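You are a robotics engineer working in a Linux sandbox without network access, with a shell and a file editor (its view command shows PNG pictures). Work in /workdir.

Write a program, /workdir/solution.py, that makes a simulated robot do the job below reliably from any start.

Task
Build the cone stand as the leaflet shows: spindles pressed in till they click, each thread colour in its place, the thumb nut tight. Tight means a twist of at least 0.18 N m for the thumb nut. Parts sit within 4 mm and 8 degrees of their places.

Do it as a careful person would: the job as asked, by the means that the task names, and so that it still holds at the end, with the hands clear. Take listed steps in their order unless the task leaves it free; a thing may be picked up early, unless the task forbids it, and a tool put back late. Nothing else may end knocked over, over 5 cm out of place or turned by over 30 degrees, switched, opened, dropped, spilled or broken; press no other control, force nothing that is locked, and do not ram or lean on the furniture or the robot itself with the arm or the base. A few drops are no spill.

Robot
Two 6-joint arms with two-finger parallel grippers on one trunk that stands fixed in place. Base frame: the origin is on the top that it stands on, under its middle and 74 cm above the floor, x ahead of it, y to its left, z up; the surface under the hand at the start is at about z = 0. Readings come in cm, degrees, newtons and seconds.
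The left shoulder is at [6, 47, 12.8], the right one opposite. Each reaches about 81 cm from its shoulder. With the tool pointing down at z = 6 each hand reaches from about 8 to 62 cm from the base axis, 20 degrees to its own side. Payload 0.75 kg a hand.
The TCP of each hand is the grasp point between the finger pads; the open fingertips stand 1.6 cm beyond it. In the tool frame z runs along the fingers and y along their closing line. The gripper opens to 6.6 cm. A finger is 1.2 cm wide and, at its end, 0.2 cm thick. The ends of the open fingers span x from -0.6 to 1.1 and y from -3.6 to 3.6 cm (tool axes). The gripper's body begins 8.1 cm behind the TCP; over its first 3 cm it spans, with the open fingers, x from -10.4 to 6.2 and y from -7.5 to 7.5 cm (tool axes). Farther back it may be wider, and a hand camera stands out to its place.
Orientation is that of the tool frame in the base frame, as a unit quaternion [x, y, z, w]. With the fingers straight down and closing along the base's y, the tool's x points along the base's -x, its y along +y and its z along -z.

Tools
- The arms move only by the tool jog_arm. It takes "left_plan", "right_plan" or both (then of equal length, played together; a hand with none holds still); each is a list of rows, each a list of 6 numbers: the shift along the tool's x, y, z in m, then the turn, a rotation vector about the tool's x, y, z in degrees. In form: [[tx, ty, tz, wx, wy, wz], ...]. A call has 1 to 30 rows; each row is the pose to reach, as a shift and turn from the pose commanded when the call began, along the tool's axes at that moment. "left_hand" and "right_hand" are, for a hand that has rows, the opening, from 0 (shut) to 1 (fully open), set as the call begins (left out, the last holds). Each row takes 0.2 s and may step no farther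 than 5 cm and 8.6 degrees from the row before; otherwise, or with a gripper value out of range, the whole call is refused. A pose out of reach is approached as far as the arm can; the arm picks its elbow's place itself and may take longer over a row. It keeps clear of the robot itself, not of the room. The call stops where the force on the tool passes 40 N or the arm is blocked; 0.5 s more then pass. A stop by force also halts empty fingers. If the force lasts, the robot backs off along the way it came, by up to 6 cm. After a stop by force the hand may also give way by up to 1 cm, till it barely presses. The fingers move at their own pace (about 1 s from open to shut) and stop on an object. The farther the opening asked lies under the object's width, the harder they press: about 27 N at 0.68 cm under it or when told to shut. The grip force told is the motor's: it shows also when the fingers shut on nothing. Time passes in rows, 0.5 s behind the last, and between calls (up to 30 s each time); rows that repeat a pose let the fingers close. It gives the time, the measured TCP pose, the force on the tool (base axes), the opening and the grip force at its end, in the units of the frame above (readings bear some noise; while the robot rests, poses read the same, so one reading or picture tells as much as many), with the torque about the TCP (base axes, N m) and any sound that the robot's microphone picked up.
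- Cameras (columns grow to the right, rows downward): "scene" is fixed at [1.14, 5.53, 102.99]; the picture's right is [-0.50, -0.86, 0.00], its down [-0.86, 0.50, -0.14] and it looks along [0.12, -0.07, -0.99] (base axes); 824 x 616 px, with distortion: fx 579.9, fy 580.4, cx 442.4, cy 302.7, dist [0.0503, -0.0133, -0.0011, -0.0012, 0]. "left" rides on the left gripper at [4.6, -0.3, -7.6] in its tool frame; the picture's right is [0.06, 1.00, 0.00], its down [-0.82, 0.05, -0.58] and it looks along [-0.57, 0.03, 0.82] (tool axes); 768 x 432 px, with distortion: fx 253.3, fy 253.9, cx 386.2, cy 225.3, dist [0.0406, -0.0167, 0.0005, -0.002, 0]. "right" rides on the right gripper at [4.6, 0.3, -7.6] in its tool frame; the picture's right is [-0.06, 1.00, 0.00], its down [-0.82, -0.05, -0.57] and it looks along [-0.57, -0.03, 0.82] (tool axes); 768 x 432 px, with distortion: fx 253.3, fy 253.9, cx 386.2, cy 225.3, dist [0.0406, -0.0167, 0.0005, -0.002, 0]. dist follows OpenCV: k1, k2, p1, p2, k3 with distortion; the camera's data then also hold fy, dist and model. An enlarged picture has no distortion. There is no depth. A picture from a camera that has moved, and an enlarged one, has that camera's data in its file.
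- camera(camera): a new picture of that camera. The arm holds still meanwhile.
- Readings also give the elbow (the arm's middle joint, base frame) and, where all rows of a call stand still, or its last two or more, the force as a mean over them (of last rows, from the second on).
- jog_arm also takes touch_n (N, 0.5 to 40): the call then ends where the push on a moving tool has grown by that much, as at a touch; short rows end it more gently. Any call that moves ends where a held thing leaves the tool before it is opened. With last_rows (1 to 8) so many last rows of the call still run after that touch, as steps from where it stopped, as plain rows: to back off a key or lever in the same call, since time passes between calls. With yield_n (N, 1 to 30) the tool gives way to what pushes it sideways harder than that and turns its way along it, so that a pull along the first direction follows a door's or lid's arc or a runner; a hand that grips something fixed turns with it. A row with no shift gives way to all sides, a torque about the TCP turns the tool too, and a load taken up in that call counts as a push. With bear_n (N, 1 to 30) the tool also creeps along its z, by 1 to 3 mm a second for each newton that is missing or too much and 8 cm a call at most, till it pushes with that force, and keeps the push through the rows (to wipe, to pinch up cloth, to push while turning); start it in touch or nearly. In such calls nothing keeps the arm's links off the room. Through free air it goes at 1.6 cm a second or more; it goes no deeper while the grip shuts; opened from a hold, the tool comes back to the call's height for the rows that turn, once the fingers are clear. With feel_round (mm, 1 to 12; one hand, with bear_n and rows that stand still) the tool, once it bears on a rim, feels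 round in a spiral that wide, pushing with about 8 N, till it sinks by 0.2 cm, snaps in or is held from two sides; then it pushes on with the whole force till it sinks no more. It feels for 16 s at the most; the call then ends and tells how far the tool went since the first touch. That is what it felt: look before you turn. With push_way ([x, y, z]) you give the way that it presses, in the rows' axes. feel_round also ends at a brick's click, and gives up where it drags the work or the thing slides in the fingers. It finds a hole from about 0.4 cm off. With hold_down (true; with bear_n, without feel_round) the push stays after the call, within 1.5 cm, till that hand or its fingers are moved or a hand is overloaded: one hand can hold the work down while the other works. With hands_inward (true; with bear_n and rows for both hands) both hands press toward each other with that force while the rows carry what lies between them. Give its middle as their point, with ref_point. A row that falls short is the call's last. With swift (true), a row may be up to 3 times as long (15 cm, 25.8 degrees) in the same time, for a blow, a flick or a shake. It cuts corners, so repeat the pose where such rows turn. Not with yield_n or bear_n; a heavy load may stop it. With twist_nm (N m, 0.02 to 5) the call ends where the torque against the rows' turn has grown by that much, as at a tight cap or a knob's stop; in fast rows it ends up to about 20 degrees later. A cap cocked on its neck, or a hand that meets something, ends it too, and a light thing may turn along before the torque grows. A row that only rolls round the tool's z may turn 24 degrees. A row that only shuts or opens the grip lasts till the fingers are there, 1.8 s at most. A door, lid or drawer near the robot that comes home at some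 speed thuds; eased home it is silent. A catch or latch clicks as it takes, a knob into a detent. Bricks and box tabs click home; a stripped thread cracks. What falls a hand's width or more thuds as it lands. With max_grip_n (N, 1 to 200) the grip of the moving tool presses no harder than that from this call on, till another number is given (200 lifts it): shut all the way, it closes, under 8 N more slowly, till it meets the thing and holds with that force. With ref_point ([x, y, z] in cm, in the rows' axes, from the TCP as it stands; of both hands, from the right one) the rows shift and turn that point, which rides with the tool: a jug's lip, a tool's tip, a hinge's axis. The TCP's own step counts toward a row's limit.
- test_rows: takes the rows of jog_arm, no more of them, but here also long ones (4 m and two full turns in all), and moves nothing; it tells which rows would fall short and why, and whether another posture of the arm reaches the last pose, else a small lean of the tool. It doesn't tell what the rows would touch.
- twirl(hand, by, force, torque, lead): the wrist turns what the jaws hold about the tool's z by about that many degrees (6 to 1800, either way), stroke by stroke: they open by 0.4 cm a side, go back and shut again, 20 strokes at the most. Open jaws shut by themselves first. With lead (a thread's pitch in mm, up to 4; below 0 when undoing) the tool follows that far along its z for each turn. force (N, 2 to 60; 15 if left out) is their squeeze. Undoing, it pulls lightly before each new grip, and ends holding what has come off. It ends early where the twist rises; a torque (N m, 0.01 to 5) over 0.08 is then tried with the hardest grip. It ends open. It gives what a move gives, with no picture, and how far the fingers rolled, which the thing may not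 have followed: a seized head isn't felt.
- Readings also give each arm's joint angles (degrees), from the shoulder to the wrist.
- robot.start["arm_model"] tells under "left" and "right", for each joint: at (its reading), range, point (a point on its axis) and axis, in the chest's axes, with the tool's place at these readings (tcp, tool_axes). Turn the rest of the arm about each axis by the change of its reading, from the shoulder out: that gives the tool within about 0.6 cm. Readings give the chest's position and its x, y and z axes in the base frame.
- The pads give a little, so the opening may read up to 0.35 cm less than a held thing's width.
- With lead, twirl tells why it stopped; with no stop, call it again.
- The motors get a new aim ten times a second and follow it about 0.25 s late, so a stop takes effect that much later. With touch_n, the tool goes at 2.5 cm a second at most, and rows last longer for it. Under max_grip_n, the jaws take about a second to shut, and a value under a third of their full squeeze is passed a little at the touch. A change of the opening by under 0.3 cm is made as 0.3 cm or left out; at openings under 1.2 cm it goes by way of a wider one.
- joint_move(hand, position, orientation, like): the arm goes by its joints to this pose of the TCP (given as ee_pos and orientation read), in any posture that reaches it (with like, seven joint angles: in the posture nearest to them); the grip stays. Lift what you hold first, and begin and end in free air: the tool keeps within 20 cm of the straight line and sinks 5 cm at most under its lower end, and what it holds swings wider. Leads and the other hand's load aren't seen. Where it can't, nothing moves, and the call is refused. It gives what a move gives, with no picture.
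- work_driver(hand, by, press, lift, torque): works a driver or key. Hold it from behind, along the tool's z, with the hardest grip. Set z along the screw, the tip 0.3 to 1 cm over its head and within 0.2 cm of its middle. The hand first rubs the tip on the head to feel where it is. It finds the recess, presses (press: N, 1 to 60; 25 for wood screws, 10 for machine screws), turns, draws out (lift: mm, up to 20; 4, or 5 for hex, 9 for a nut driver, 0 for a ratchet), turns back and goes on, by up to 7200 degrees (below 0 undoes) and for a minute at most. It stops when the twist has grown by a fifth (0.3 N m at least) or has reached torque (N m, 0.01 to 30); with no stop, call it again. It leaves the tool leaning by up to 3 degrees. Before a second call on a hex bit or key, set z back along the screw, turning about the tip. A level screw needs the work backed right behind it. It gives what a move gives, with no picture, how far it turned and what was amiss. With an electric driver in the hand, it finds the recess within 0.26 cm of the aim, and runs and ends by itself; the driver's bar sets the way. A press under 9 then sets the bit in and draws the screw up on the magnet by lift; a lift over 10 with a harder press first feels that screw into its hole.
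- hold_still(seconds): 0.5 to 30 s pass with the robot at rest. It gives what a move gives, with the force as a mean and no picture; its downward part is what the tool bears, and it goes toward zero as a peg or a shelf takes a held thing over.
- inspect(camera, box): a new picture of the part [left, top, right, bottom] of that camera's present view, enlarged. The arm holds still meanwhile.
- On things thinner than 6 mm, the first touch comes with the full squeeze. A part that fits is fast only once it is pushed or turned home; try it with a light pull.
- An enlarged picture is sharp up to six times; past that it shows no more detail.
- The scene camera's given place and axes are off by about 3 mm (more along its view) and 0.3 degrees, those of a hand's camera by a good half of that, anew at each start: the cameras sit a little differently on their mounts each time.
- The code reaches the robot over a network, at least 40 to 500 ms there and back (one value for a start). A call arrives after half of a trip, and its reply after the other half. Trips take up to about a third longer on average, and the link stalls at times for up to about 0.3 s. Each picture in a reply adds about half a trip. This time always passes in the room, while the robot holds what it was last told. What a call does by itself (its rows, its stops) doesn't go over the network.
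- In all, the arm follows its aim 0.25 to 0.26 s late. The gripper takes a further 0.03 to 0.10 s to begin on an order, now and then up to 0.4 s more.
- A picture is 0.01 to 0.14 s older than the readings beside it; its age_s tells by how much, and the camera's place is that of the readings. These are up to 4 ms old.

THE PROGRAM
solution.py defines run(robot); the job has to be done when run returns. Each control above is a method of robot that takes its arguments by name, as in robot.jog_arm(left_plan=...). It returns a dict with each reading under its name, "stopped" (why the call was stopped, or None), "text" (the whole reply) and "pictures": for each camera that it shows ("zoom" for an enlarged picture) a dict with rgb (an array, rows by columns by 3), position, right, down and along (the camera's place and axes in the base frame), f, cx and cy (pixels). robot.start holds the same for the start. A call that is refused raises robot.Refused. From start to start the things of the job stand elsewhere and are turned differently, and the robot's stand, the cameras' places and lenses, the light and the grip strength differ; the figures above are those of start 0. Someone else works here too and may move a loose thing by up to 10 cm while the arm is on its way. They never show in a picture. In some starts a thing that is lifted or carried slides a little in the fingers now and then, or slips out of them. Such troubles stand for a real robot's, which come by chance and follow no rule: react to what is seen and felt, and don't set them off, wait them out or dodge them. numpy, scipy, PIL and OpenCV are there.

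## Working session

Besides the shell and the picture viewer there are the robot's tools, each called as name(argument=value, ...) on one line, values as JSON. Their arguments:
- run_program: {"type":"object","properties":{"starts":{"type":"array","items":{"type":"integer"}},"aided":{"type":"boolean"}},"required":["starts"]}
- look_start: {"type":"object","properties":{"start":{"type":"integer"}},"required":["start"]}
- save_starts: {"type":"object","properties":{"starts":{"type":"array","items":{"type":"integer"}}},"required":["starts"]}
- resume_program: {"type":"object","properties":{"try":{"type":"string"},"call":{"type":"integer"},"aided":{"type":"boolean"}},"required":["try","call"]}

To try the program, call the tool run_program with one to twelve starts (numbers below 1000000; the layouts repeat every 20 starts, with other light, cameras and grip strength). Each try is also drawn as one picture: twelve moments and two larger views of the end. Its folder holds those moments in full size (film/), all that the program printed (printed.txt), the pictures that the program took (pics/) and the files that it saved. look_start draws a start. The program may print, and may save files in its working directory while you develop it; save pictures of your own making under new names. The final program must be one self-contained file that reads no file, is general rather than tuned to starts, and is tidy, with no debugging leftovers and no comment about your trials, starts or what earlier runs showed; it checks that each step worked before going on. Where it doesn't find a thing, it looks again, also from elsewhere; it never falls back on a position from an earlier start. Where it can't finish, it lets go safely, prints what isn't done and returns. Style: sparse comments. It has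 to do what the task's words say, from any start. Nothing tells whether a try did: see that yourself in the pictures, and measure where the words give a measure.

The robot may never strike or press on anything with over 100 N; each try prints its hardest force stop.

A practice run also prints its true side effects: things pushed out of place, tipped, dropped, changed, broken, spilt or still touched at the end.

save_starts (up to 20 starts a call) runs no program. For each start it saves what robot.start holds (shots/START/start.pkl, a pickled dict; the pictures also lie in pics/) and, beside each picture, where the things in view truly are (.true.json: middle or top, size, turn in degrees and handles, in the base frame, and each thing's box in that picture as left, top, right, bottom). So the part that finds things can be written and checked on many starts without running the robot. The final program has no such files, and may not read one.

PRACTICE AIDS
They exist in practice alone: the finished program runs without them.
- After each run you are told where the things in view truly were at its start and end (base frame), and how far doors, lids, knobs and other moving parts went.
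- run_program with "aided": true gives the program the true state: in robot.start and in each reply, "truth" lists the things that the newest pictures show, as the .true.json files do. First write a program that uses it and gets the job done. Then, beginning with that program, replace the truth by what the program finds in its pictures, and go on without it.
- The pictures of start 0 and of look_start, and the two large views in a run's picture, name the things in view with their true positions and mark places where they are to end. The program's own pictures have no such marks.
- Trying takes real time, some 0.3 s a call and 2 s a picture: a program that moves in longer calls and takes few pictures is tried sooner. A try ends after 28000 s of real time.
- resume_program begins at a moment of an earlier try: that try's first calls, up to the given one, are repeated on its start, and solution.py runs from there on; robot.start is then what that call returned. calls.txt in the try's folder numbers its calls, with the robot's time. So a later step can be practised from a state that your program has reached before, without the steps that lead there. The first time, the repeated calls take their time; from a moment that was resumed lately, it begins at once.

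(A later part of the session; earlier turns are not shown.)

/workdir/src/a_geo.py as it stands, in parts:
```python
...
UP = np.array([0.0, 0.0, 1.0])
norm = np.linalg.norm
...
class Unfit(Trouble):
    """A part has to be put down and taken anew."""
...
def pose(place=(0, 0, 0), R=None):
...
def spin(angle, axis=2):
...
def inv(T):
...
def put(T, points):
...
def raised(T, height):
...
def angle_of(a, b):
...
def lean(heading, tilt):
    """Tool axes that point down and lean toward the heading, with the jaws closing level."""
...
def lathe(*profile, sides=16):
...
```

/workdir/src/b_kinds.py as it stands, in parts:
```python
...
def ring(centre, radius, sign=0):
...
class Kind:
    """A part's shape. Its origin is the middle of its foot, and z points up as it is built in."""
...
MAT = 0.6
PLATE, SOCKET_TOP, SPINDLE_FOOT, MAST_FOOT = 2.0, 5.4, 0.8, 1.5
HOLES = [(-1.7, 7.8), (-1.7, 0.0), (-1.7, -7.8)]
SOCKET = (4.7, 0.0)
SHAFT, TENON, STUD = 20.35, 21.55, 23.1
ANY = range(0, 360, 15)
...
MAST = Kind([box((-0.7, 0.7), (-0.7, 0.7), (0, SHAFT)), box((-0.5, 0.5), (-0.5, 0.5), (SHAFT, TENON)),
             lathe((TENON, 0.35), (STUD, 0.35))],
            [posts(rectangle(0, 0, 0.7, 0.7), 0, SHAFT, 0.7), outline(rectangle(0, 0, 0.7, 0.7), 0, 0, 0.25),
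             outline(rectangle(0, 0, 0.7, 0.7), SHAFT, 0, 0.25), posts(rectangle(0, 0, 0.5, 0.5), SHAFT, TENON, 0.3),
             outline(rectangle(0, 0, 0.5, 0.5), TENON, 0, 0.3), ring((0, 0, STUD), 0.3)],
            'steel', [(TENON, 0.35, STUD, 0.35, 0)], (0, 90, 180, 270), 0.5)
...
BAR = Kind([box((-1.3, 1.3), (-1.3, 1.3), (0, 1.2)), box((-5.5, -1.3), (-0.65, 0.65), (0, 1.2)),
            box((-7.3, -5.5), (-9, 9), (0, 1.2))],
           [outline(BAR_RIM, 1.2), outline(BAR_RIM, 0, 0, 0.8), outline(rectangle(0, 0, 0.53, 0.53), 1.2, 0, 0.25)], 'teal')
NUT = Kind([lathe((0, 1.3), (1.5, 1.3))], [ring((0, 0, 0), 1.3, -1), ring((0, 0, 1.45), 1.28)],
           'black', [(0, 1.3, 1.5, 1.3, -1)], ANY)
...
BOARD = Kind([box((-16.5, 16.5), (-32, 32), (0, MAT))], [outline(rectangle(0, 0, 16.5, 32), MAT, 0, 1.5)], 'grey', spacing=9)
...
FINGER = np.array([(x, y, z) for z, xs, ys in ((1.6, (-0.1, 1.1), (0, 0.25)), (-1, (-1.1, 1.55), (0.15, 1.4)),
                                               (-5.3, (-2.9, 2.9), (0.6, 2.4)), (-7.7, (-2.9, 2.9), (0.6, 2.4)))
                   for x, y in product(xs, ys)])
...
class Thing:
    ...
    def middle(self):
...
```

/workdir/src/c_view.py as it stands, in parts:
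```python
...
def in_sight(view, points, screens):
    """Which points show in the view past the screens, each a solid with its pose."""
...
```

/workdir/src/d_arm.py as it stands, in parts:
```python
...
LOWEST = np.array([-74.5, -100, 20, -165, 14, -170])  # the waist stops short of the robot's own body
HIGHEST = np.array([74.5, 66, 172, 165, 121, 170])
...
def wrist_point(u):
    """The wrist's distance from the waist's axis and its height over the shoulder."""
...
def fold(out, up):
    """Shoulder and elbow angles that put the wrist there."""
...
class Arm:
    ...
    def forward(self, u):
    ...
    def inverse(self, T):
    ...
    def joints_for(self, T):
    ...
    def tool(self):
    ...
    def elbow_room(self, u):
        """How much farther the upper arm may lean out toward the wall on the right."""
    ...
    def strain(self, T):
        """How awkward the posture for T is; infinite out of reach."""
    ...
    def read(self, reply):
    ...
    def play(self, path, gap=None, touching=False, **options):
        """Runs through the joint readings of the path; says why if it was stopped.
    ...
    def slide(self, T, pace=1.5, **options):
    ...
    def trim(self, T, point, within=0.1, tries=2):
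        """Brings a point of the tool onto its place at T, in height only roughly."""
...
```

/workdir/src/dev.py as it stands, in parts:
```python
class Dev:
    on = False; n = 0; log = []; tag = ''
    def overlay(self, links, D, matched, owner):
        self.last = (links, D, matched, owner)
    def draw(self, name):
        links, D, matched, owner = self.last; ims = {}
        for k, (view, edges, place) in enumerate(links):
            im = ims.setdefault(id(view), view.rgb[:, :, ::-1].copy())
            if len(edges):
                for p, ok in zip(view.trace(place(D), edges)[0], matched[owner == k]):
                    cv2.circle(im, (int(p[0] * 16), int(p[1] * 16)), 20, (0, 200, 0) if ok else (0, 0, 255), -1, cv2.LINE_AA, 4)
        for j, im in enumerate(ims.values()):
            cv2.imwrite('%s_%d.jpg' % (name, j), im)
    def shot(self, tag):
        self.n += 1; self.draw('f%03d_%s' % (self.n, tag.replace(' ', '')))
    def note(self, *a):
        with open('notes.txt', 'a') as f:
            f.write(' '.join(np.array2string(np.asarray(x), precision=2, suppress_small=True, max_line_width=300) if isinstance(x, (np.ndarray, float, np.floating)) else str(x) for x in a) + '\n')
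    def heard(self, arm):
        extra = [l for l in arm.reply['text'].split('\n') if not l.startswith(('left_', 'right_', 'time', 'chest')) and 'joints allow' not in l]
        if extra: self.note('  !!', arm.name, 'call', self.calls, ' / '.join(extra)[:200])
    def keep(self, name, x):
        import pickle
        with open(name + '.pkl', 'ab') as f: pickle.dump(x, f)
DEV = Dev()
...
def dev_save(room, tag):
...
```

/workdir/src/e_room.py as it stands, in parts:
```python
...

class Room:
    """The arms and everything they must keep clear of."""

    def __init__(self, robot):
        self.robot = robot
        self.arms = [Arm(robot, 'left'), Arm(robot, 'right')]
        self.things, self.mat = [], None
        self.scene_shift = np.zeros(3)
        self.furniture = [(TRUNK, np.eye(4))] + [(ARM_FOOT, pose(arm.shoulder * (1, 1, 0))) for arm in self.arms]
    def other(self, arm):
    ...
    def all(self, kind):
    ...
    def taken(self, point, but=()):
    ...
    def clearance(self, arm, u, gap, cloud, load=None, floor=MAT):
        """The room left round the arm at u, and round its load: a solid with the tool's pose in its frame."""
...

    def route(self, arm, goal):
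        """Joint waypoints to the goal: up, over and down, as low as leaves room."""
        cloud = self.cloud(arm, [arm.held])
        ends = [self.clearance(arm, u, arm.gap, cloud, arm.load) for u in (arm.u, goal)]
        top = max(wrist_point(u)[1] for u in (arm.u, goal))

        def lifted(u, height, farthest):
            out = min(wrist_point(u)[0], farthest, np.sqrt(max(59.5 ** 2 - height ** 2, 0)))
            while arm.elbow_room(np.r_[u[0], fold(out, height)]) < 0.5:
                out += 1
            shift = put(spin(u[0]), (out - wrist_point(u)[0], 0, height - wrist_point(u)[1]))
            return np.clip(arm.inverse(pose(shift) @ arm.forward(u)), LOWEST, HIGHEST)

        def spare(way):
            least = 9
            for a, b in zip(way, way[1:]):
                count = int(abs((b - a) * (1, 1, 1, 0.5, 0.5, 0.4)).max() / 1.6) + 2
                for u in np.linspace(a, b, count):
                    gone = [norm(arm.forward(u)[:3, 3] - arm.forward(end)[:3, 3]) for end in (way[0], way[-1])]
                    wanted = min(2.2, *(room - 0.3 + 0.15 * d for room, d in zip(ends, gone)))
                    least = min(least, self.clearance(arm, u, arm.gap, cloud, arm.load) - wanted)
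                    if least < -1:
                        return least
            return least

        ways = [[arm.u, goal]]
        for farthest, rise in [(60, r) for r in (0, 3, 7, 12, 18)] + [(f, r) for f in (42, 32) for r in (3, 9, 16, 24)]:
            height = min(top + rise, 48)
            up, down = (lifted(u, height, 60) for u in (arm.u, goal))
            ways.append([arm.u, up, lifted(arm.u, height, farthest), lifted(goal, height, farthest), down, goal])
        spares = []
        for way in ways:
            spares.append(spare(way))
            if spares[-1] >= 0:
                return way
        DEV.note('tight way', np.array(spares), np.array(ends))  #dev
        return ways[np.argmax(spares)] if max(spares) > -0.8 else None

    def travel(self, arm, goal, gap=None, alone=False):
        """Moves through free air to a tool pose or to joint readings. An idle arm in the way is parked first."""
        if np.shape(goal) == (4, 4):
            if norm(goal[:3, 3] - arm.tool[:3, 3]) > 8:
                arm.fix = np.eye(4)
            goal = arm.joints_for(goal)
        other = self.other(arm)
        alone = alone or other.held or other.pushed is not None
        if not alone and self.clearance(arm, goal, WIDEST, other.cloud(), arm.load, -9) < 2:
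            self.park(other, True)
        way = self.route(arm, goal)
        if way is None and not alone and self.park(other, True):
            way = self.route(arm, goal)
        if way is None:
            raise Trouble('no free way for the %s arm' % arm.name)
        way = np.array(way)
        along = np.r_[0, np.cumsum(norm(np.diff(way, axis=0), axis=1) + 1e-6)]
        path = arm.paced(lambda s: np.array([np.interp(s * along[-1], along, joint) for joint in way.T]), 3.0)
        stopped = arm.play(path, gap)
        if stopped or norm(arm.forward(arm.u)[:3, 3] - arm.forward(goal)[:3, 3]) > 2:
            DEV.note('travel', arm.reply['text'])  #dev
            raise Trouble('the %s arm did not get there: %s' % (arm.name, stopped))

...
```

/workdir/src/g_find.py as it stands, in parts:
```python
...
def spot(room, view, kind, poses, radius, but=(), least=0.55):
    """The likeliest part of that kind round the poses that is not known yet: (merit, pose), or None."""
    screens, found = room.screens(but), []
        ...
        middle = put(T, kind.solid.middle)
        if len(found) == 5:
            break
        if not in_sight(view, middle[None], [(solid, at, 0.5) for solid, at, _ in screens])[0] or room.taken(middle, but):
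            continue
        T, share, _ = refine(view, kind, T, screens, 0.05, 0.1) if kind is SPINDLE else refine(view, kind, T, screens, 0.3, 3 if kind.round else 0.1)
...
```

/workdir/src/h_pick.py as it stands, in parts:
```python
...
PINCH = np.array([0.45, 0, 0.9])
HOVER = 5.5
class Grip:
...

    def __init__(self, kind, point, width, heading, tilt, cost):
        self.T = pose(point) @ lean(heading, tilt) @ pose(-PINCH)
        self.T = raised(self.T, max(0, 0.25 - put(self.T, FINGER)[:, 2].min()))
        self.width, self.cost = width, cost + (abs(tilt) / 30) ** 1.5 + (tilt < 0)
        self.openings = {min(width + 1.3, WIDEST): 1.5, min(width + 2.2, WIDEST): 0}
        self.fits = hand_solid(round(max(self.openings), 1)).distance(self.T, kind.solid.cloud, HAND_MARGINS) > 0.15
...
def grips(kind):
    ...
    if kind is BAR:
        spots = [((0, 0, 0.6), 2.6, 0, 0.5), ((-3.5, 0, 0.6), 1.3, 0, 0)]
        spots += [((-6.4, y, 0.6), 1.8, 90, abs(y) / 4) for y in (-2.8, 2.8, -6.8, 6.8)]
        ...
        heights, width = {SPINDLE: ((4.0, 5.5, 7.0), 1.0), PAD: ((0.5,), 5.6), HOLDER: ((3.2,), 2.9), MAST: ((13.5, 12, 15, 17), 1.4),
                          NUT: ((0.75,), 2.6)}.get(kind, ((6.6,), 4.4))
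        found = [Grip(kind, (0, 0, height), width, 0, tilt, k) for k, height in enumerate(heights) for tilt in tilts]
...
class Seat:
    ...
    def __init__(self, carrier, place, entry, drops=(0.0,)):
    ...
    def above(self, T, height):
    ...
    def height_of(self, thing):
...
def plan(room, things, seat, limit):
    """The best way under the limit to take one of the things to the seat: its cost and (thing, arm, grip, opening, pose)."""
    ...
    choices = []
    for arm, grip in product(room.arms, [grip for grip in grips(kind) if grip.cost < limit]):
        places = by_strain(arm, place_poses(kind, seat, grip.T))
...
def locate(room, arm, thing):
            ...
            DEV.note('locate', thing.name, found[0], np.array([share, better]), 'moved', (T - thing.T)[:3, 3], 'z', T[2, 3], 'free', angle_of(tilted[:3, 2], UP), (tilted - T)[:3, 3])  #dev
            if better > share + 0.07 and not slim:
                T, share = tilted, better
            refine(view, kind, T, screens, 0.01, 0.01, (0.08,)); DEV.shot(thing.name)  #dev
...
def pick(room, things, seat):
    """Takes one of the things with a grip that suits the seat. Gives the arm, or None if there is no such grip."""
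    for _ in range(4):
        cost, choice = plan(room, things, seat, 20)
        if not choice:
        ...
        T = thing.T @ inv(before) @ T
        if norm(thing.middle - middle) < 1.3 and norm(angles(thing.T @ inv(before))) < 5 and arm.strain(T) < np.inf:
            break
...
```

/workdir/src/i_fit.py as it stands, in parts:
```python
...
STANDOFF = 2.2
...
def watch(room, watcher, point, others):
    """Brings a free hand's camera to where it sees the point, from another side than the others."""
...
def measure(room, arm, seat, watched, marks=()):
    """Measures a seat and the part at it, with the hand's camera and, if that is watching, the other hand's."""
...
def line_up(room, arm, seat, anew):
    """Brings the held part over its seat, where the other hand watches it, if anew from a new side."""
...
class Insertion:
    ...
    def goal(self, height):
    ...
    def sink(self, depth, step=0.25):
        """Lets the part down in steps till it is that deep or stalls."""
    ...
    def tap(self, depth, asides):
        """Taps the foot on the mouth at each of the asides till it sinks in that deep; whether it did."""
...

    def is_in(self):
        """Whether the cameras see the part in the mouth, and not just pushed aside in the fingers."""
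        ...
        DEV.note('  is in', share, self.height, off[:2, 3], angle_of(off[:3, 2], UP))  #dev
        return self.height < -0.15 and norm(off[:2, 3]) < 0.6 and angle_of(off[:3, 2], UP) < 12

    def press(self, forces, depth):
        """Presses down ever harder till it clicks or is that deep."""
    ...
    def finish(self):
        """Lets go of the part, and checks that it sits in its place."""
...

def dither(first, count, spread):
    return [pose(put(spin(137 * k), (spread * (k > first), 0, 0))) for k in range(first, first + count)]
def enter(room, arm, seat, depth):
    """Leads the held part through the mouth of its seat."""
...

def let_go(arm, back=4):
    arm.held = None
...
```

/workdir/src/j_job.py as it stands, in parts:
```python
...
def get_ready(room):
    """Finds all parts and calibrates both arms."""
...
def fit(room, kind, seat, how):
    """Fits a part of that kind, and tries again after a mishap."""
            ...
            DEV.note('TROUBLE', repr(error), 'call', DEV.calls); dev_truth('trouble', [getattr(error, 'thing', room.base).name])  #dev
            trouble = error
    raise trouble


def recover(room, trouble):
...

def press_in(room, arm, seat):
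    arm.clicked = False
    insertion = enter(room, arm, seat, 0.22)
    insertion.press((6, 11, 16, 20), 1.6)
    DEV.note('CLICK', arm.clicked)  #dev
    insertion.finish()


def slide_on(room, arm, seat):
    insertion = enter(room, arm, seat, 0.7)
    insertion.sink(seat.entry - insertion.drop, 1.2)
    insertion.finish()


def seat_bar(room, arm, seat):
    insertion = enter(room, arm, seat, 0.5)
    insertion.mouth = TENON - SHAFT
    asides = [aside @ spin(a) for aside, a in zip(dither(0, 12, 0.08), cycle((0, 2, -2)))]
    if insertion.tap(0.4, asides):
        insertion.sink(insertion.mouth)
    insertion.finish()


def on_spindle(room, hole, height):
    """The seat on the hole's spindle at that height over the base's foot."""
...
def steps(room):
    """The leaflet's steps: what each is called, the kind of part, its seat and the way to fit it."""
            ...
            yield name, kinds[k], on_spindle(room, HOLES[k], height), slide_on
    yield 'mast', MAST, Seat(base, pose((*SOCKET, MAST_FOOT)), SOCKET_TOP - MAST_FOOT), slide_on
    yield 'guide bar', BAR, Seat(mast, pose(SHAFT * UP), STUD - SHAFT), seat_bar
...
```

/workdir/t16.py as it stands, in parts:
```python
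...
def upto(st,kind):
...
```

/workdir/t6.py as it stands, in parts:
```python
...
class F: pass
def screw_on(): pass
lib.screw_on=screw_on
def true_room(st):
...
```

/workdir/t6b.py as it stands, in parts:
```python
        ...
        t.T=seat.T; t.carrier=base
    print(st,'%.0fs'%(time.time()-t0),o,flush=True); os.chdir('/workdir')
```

View /tmp/m.jpg

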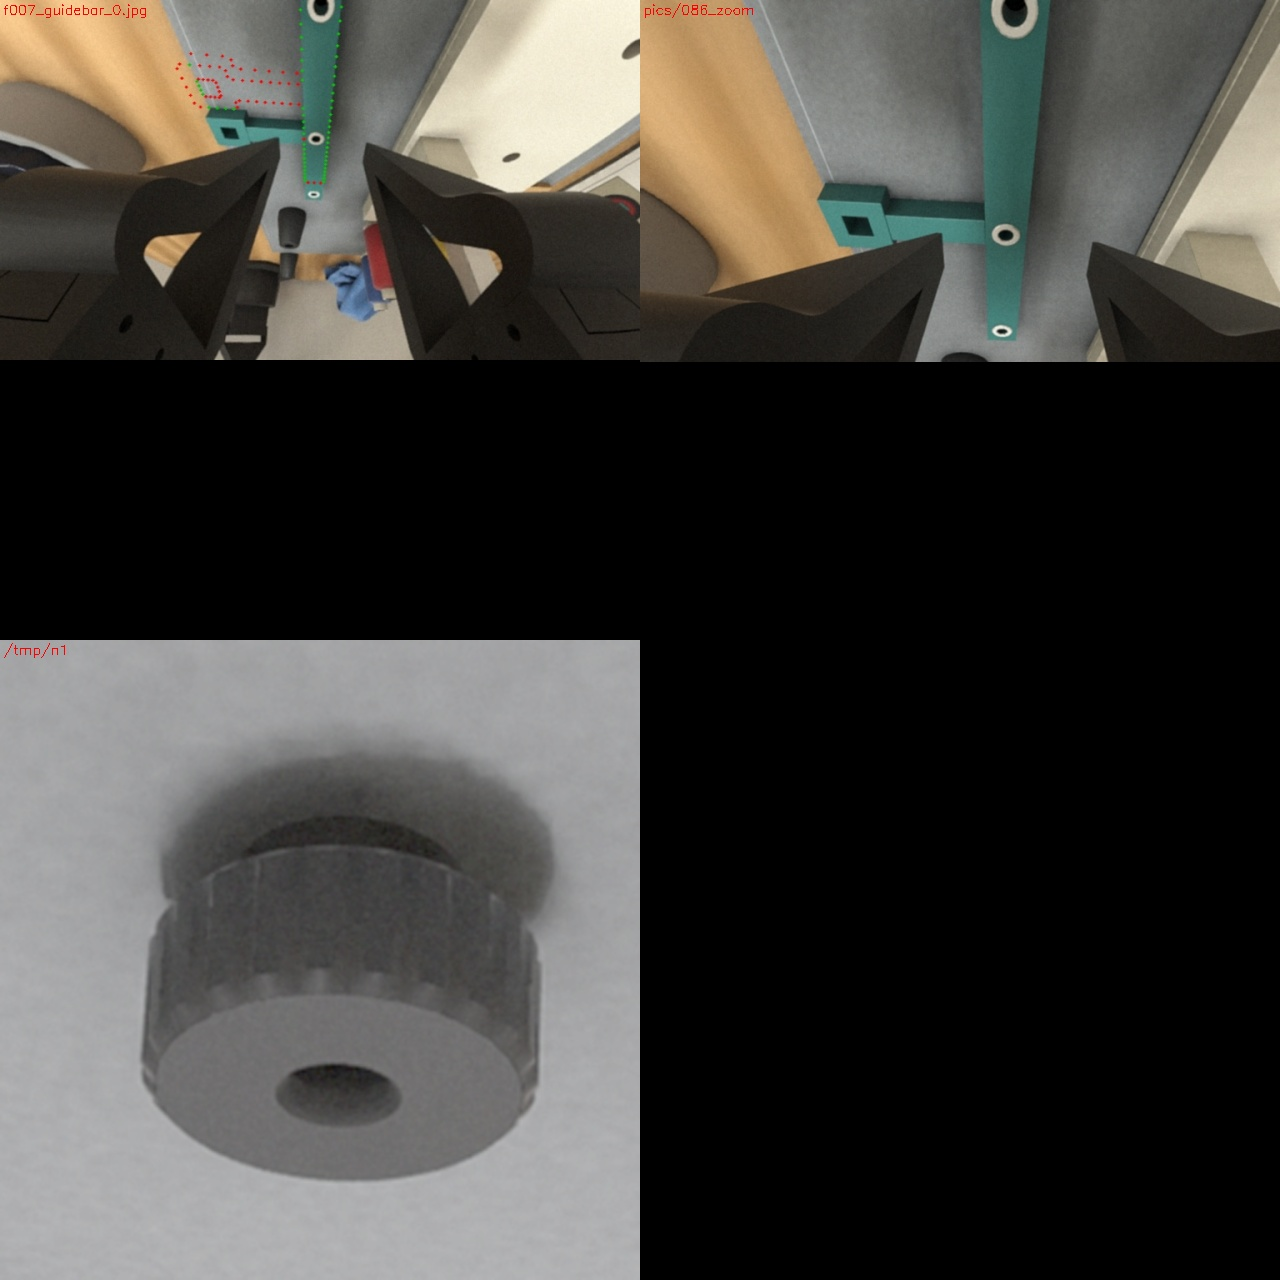

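```bash
cd /workdir; cat > ed.py <<'E'
def sub(f,a,b,n=1):
    f='src/'+f+'.py'; s=open(f).read(); assert a in s,(f,a); open(f,'w').write(s.replace(a,b,n))
def cut(f,a,b,new):
    f='src/'+f+'.py'; s=open(f).read(); i=s.index(a); j=s.index(b,i) if b else len(s); open(f,'w').write(s[:i]+new+s[j:])
E
python3 - <<'E'
from ed import *
cut('b_kinds','NUT = Kind','BLOCK =','''NUT = Kind([lathe((0, 0.85), (0.48, 0.85)), lathe((0.48, 1.23), (0.58, 1.29), (1.4, 1.29), (1.5, 1.2))],
           [ring((0, 0, 0), 0.85, -1), ring((0, 0, 0.48), 1.23), ring((0, 0, 1.5), 1.2), ring((0, 0, 1.5), 0.41)],
           'black', [(0.58, 1.29, 1.4, 1.29, -1)], ANY)
''')
sub('b_kinds','SPINDLE_FOOT, MAST_FOOT = 2.0, 5.4, 0.8, 1.5','SPINDLE_FOOT = 2.0, 5.4, 0.8')
sub('j_job','pose((*SOCKET, MAST_FOOT)), SOCKET_TOP - MAST_FOOT)','pose((*SOCKET, PLATE)), SOCKET_TOP - PLATE)')
sub('g_find','''        if not in_sight(view, middle[None], [(solid, at, 0.5) for solid, at, _ in screens])[0] or room.taken(middle, but):
''','''        if in_sight(view, put(T, kind.fixed[::3, :3]), screens).mean() < 0.4 or room.taken(middle, but):
''')
# routes
cut('e_room','    def route(','    def travel','''    def route(self, arm, goal):
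        """Joint waypoints to the goal: up, over and down as low as leaves room, else any way round."""
        cloud, start = self.cloud(arm, [arm.held]), arm.u
        ends = [(arm.forward(u)[:3, 3], self.clearance(arm, u, arm.gap, cloud, arm.load)) for u in (start, goal)]

        def lifted(u, height, farthest):
            out = min(wrist_point(u)[0], farthest, np.sqrt(max(59.5 ** 2 - height ** 2, 0)))
            while arm.elbow_room(np.r_[u[0], fold(out, height)]) < 0.5:
                out += 1
            shift = put(spin(u[0]), (out - wrist_point(u)[0], 0, height - wrist_point(u)[1]))
            return np.clip(arm.inverse(pose(shift) @ arm.forward(u)), LOWEST, HIGHEST)

        def advance(a, b, room):
            """The last posture on the way from a to b that leaves the room, or near the ends nearly as much as they do."""
            for u in np.linspace(a, b, int(abs((b - a) * SWEEP).max() / 1.6) + 2)[1:]:
                wanted = min(room, *(spare - 0.3 + 0.05 * room * norm(arm.forward(u)[:3, 3] - end) for end, spare in ends))
                if self.clearance(arm, u, arm.gap, cloud, arm.load) < wanted or wrist_point(u)[1] > 52:
                    break
                a = u
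            return a

        ways = [[start, goal]]
        for farthest, rise in [(60, rise) for rise in (0, 3, 7, 12, 18)] + [(38, rise) for rise in (3, 10, 20)]:
            height = min(max(wrist_point(u)[1] for u in (start, goal)) + rise, 48)
            ways.append([start] + [lifted(u, height, out) for u, out in (
                (start, 60), (start, farthest), (goal, farthest), (goal, 60))] + [goal])
        for room, way in product((2.4, 1.6), ways):
            if all(np.allclose(advance(a, b, room), b) for a, b in zip(way, way[1:])):
                return way
        DEV.note('explore', np.array([e[1] for e in ends]))  #dev
        return explore(start, goal, lambda a, b: advance(a, b, 1.6))

''')
sub('e_room','''class Room:''','''SWEEP = np.array([1, 1, 1, 0.5, 0.5, 0.4])


def explore(start, goal, advance):
    """Grows a tree of free moves from each end, toward random postures, till they meet. Gives waypoints or None."""
    random, trees = np.random.default_rng(), ([[start]], [[goal]])
    low, high = np.maximum(np.minimum(start, goal) - 35, LOWEST), np.minimum(np.maximum(start, goal) + 35, HIGHEST)
    for count in range(500):
        target, tips = random.uniform(low, high), [None, None]
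        for side in (count % 2, 1 - count % 2):
            near = min(trees[side], key=lambda branch: norm((branch[-1] - target) * SWEEP))
            target = advance(near[-1], target)
            tips[side] = near + [target]
            trees[side].append(tips[side])
        if np.allclose(tips[0][-1], tips[1][-1]):
            way, short = tips[0] + tips[1][-2::-1], [start]
            while len(way) > 1:
                way = way[next((k for k in range(len(way) - 1, 1, -1) if np.allclose(advance(way[0], way[k]), way[k])), 1):]
                short.append(way[0])
            DEV.note('  explored', count, len(short))  #dev
            return short


class Room:''')
sub('h_pick','NUT: ((0.75,), 2.6)','NUT: ((1.0,), 2.6)')
sub('h_pick','''    def __init__(self, kind, point, width, heading, tilt, cost):
        self.T = pose(point) @ lean(heading, tilt) @ pose(-PINCH)
        self.T = raised(self.T, max(0, 0.25 - put(self.T, FINGER)[:, 2].min()))
''','''    def __init__(self, kind, point, width, heading, tilt, cost):
        self.T = pose(point) @ lean(heading, tilt) @ pose(-PINCH)
        self.T = raised(self.T, max(0, (0.5 if kind is NUT else 0.25) - put(self.T, FINGER)[:, 2].min()))
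        self.centred = norm(point[:2]) < 1
''')
sub('h_pick','''((0, 0, 0.6), 2.6, 0, 0.5), ((-3.5''','''((0, 0, 0.6), 2.6, 0, 0), ((-3.5''')
sub('h_pick','[grip for grip in grips(kind) if grip.cost < limit]','[grip for grip in grips(kind) if grip.cost < limit and (grip.centred or not seat.entry)]')
sub('h_pick','''            if better > share + 0.07 and not slim:
''','''            on_rim = abs((abs(put(inv(room.mat.T), T[:3, 3])[:2]) - BOARD.solid.high[:2]).max()) < kind.solid.high[1] + 1.5
            if better > share + (0.07 if on_rim else 0.2) and not slim:
''')
sub('h_pick','''    for _ in range(4):
        cost, choice''','''    for attempt in range(4):
        cost, choice''')
sub('h_pick','inv(before))) < 5 and','inv(before))) < 5 + 4 * attempt and')
cut('i_fit','def dither(','def let_go','''def enter(room, arm, seat, mouths):
    """Leads the held part through the mouths, each a height over the seat and the depth that shows it has passed."""
    count = 0
    for attempt in range(7):
        insertion = line_up(room, arm, seat, attempt % 2)
        arm.slide(insertion.goal(0.8), 0.6)
        for insertion.mouth, depth in mouths:
            taps = 3 if insertion.mouth == seat.entry else 7
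            asides = [pose(put(spin(137 * k), ((0.06 + 0.02 * attempt) * (k > count), 0, 0))) for k in range(count, count + taps)]
            count += taps
            if not (insertion.tap(depth, asides) and insertion.is_in(depth)):
                break
        else:
            return insertion
        arm.slide(raised(arm.tool, seat.entry + STANDOFF - max(seat.height_of(arm.held), 0)), 0.8)
    raise Unfit('the %s does not go in' % arm.held.name)


''')
sub('i_fit','def is_in(self):','def is_in(self, depth):')
sub('i_fit','self.height < -0.15 and','self.height < -0.6 * depth and')
cut('j_job','def press_in(','def on_spindle','''def press_in(room, arm, seat):
    arm.clicked = False
    insertion = enter(room, arm, seat, [(seat.entry, 0.22)])
    insertion.press((6, 11, 16, 20), 1.6)
    DEV.note('CLICK', arm.clicked)  #dev
    insertion.finish()


def slide_on(room, arm, seat):
    insertion = enter(room, arm, seat, [(seat.entry, 0.7)])
    insertion.sink(seat.entry - insertion.drop, 1.2)
    insertion.finish()


def seat_bar(room, arm, seat):
    insertion = enter(room, arm, seat, [(seat.entry, 0.5), (TENON - SHAFT, 0.5)])
    insertion.sink(insertion.mouth - 0.1)
    insertion.finish()


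''')
sub('j_job','''            trouble = error
''','''            trouble = error
            DEV.troubles += 1  #dev
            assert DEV.troubles < DEV.most  #dev
''')
sub('dev',"on = False;","on = False; troubles = 0; most = 4;")
E
cat > m_top.py <<'E'
def nut_truth(arm, tag):
    tr = arm.reply.get('truth') or []
    o = []
    for t in tr:
        if t['name'] == 'thumb nut': o += [t['centre'], t['yaw'], t['tilt']]
        if t['name'] in ('cone stand base', 'thread guide bar'): o += [t['name'][-3:], t['yaw'], t['tilt']]
    DEV.note(tag, *o, 'z', arm.tool[2, 3], 'Fz', arm.force[2], 'Tz', arm.reply[arm.name + '_ft_torque'][2], 'gap', arm.gap)

def strokes_for(room, nut, seat):
    cloud, best = room.cloud(but=[nut]), (0,)
    for arm, grip in product(room.arms, grips(NUT)):
        def free(a):
            T = seat.T @ spin(a) @ grip.T
            return max(arm.strain(T), arm.strain(raised(T, 1)), arm.strain(T @ pose((0, 0, -4))) - 3) < 3 and room.clearance(arm, arm.joints_for(T), 3.8, cloud) > 0.1
        good = [free(a) for a in range(0, 360, 10)]
        for first in range(36):
            n = next(k for k in range(14) if k == 13 or not good[(first + k) % 36])
            if n > 1:
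                merit = 10 * (n - 1) - 15 * grip.cost - 2 * max(arm.strain(seat.T @ spin(10 * a) @ grip.T) for a in (first, first + n - 1)) + 100
                if merit > best[0]: best = merit, arm, grip, 10 * first, 10 * (first + n - 1)
    return best[1:]

def screw_on(room, arm, seat):
    nut = arm.held
    ins = enter(room, arm, seat, [(seat.entry, 0.4)]); ins.sink(1.0); nut_truth(arm, 'on')
    let_go(arm); nut.T = seat.above(seat.T, 0.75); nut.carrier = room.base
    sh = measure(room, arm, seat, ins.watched, [nut]); DEV.note('   nut', sh[nut], put(inv(seat.T), nut.T[:3, 3])); nut_truth(arm, 'free')
    dev_save(room, 'nut')
    arm, grip, lo, hi = strokes_for(room, nut, seat)
    DEV.note('range', arm.name, angle_of(grip.T[:3, 2], -UP), lo, hi)
    def at(a, h): return seat.above(seat.T @ spin(a) @ grip.T, h)
    h = seat.height_of(nut)
    room.travel(arm, at(hi, h) @ pose((0, 0, -4)), 3.9)
    watched = watch(room, room.other(arm), nut.middle, [put(arm.tool, arm.mount[:3, 3]) - nut.middle])
    sh = measure(room, arm, seat, watched, [nut]); h = seat.height_of(nut) - 0.1
    arm.slide(at(hi, h), 0.7); arm.trim(at(hi, h), PINCH)
    for k in range(16):
        path = [arm.joints_for(at(a, h)) for a in np.linspace(hi, lo, int((hi - lo) / 6) + 2)]
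        arm.play([arm.u] * 4 + path + path[-1:], 0, max_grip_n=15); nut_truth(arm, 'turned %d' % k)
        path = [arm.joints_for(at(a, h)) for a in np.linspace(lo, hi, int((hi - lo) / 7) + 2)]
        arm.play([arm.u] * 3 + path + path[-1:], 3.9)
        if k % 2 == 0:
            sh = measure(room, arm, seat, watched, [nut]); DEV.note('   nut', sh[nut], put(inv(seat.T), nut.T[:3, 3])); h = max(seat.height_of(nut) - 0.15, 0); nut_truth(arm, '   back')
    arm.slide(arm.tool @ pose((0, 0, -4)))

@dev_guard
def run(robot):
    room = Room(robot); DEV.note('missing', get_ready(room)); dev_save(room, 'ready')
    for name, kind, seat, how in list(steps(room))[12:]:
        fit(room, kind, seat, how); dev_save(room, name[-3:] + 'done')
E
cat > t19.py <<'E'
from t16 import *
import re
src=open('/workdir/m_top.py').read(); exec(src[src.index('def strokes_for'):src.index('def screw_on')])
for st in (0,1,3,14,17,19):
    room,seat=upto(st,NUT); t0=time.time(); a,g,lo,hi=strokes_for(room,room.all(NUT)[0],seat); print(st,a.name,'%.0f'%angle_of(g.T[:3,2],-UP),lo,hi,'%.1fs'%(time.time()-t0))
os.chdir('/workdir')
for st in (1,14,17,19):
    room=true_room(st); os.chdir('/tmp/w'); S=list(steps(room)); room.all(MAST)[0].T=S[12][2].T
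    c,p=plan(room,room.all(BAR),S[13][2],20); print(st,c, p and p[1].name)
    if p:
        arm=p[1]; t0=time.time(); w=room.route(arm,arm.joints_for(p[4]@pose((0,0,-HOVER)))); print(w and len(w),time.time()-t0)
    os.chdir('/workdir')
E
python3 t19.py; (OMP_NUM_THREADS=1 timeout 550 python3 t6b.py 0 1 2 3 4 5 6 7 8 9 > /tmp/a.txt 2>&1 & OMP_NUM_THREADS=1 timeout 550 python3 t6b.py 10 11 12 13 14 15 16 17 18 19 > /tmp/b.txt 2>&1; wait); cat /tmp/a.txt /tmp/b.txt
```

```text
0 right 28 0 120 0.5s
1 right 20 350 470 0.5s
3 right 50 350 470 0.5s
14 left 28 240 360 0.5s
17 left 20 60 180 0.5s
19 right 42 0 120 0.5s
1 2.837245916460015 right
6 0.1027824878692627
14 3.9556280731747666 left
6 0.1941080093383789
17 20 None
19 6.327199627486502 right
6 0.11571907997131348
0 11s   bar via(-9 -24 180;10.6 1s) mast:r50:4.4  bar:r28:6.2  nut:l28:3.0
1 9s  mast:r50:4.5  bar:r28:2.8  nut:l50:4.4
2 10s   bar via(-9 -27 180;11.7 1s) mast:r50:4.5  bar:r20:6.2  nut:l28:2.9
3 9s   bar via(-9 -21 90;7.3 1s) mast:r50:4.4  bar:r50:6.0  nut:l50:4.4
4 9s   bar via(3 27 -120;5.7 1s) mast:r50:4.4  bar:l50:4.8  nut:l35:3.2
5 9s   bar via(3 27 0;12.7 1s) mast:r50:4.4  bar:l28:8.7  nut:l28:2.3
6 9s   bar via(-6 -18 -90;9.5 1s) mast:r50:4.4  bar:r28:5.8  nut:l35:3.0
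7 9s   bar via(-9 -27 180;8.3 1s) mast:r50:4.5  bar:r28:4.9  nut:l35:3.0
8 9s   bar via(3 -27 60;7.1 1s) mast:r50:4.4  bar:r28:4.9  nut:l35:3.2
9 9s   bar via(3 -27 60;7.2 1s) mast:r50:4.4  bar:r28:5.0  nut:l35:3.1
10 10s   bar via(6 21 -90;7.6 1s) mast:r50:4.3  bar:l50:6.8  nut:l42:3.9
11 10s   bar via(-9 -15 90;9.8 1s) mast:r50:4.4  bar:r28:7.5  nut:l28:2.6
12 9s   bar via(-9 -24 180;6.4 1s) mast:r50:4.4  bar:r50:5.8  nut:l42:3.7
13 9s   bar via(-6 -24 120;7.7 1s) mast:r50:4.4  bar:r28:4.9  nut:l35:3.2
14 8s  mast:r50:4.4  bar:l28:5.3  nut:l28:2.4
15 9s   bar via(3 24 0;6.3 1s) mast:r50:4.4  bar:l28:4.0  nut:l20:2.3
16 10s   bar via(6 -24 -30;8.6 2s) mast:r50:4.4  bar:r28:4.9  nut:l35:3.1
17 15s  mast via(-6 -24 30;17.0 5s)  bar via(6 24 -150;5.5 1s) mast:r50:6.0  bar:l20:4.7  nut:l20:1.9
18 9s  lder:r64:8.8  bar via(-9 -21 -150;9.1 1s) mast:r50:4.4  bar:r28:5.6  nut:l35:3.1
19 8s  mast:r57:7.7  bar:r35:7.4  nut:l42:4.1
```

```bash
cd /workdir && ls && wc -l src/*.py && cat build.py && cat m_top.py && cat notes.sh ed.py resume.py
```

```text
build.py
dev.py
ed.py
lib.py
m_data.py
m_exp.py
m_job.py
m_osc.py
m_probe.py
m_top.py
mont.py
notes.sh
old
pics
resume.py
runs
shots
solution.py
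src
start0
t1.py
t10.py
t11.py
t12.py
t13.py
t14.py
t15.py
t16.py
t17.py
t18.py
t19.py
t2.py
t3.py
t4.py
t5.py
t6.py
t6b.py
t7.py
t8.py
t9.py
view
  144 src/a_geo.py
  136 src/b_kinds.py
  175 src/c_view.py
  232 src/d_arm.py
   69 src/dev.py
  152 src/e_room.py
   78 src/f_cal.py
  130 src/g_find.py
  241 src/h_pick.py
  252 src/i_fit.py
  135 src/j_job.py
 1744 total
import sys,glob,re
# build.py [final] [main file]
final='final' in sys.argv
main=[a for a in sys.argv[1:] if a!='final']
s=''.join(open(f).read() for f in sorted(glob.glob('src/[a-y]_*.py')))
if final:
    s=''.join(l for l in s.splitlines(True) if '#dev' not in l).rstrip()+'\n'
else:
    s+='\n'+open('src/dev.py').read()+''.join('\n'+open(m).read() for m in main)
open('solution.py','w').write(s); compile(s,'solution.py','exec'); print(len(s.splitlines()),'lines')
def nut_truth(arm, tag):
    tr = arm.reply.get('truth') or []
    o = []
    for t in tr:
        if t['name'] == 'thumb nut': o += [t['centre'], t['yaw'], t['tilt']]
        if t['name'] in ('cone stand base', 'thread guide bar'): o += [t['name'][-3:], t['yaw'], t['tilt']]
    DEV.note(tag, *o, 'z', arm.tool[2, 3], 'Fz', arm.force[2], 'Tz', arm.reply[arm.name + '_ft_torque'][2], 'gap', arm.gap)

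def strokes_for(room, nut, seat):
    cloud, best = room.cloud(but=[nut]), (0,)
    for arm, grip in product(room.arms, grips(NUT)):
        def free(a):
            T = seat.T @ spin(a) @ grip.T
            return max(arm.strain(T), arm.strain(raised(T, 1)), arm.strain(T @ pose((0, 0, -4))) - 3) < 3 and room.clearance(arm, arm.joints_for(T), 3.8, cloud) > 0.1
        good = [free(a) for a in range(0, 360, 10)]
        for first in range(36):
            n = next(k for k in range(14) if k == 13 or not good[(first + k) % 36])
            if n > 1:
                merit = 10 * (n - 1) - 15 * grip.cost - 2 * max(arm.strain(seat.T @ spin(10 * a) @ grip.T) for a in (first, first + n - 1)) + 100
                if merit > best[0]: best = merit, arm, grip, 10 * first, 10 * (first + n - 1)
    return best[1:]

def screw_on(room, arm, seat):
    nut = arm.held
    ins = enter(room, arm, seat, [(seat.entry, 0.4)]); ins.sink(1.0); nut_truth(arm, 'on')
    let_go(arm); nut.T = seat.above(seat.T, 0.75); nut.carrier = room.base
    sh = measure(room, arm, seat, ins.watched, [nut]); DEV.note('   nut', sh[nut], put(inv(seat.T), nut.T[:3, 3])); nut_truth(arm, 'free')
    dev_save(room, 'nut')
    arm, grip, lo, hi = strokes_for(room, nut, seat)
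    DEV.note('range', arm.name, angle_of(grip.T[:3, 2], -UP), lo, hi)
    def at(a, h): return seat.above(seat.T @ spin(a) @ grip.T, h)
    h = seat.height_of(nut)
    room.travel(arm, at(hi, h) @ pose((0, 0, -4)), 3.9)
    watched = watch(room, room.other(arm), nut.middle, [put(arm.tool, arm.mount[:3, 3]) - nut.middle])
    sh = measure(room, arm, seat, watched, [nut]); h = seat.height_of(nut) - 0.1
    arm.slide(at(hi, h), 0.7); arm.trim(at(hi, h), PINCH)
    for k in range(16):
        path = [arm.joints_for(at(a, h)) for a in np.linspace(hi, lo, int((hi - lo) / 6) + 2)]
        arm.play([arm.u] * 4 + path + path[-1:], 0, max_grip_n=15); nut_truth(arm, 'turned %d' % k)
        path = [arm.joints_for(at(a, h)) for a in np.linspace(lo, hi, int((hi - lo) / 7) + 2)]
        arm.play([arm.u] * 3 + path + path[-1:], 3.9)
        if k % 2 == 0:
            sh = measure(room, arm, seat, watched, [nut]); DEV.note('   nut', sh[nut], put(inv(seat.T), nut.T[:3, 3])); h = max(seat.height_of(nut) - 0.15, 0); nut_truth(arm, '   back')
    arm.slide(arm.tool @ pose((0, 0, -4)))

@dev_guard
def run(robot):
    room = Room(robot); DEV.note('missing', get_ready(room)); dev_save(room, 'ready')
    for name, kind, seat, how in list(steps(room))[12:]:
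        fit(room, kind, seat, how); dev_save(room, name[-3:] + 'done')
#!/bin/bash
# notes.sh run [egrep-exclude]
grep -Ev "${2:-^found|^cal|^fingers|^offsets}" /workdir/runs/$1/notes.txt | sed -E 's/ +/ /g; s/\[ /[/g; s/ \]/]/g; s/([^0-9])0\.([0-9])/\1.\2/g' | cut -c1-${3:-200}
def sub(f,a,b,n=1):
    f='src/'+f+'.py'; s=open(f).read(); assert a in s,(f,a); open(f,'w').write(s.replace(a,b,n))
def cut(f,a,b,new):
    f='src/'+f+'.py'; s=open(f).read(); i=s.index(a); j=s.index(b,i) if b else len(s); open(f,'w').write(s[:i]+new+s[j:])
import sys,pickle,base64,subprocess
# resume.py run tag main : embeds a saved state as STATE
raw=open('runs/%s/state_%s.pkl'%(sys.argv[1],sys.argv[2]),'rb').read()
open('/tmp/state_src.py','w').write('import pickle,base64\nSTATE = pickle.loads(base64.b64decode(%r))\n'%base64.b64encode(raw))
subprocess.run(['python3','build.py','/tmp/state_src.py',sys.argv[3]]); print('call',pickle.loads(raw)['calls'])
```

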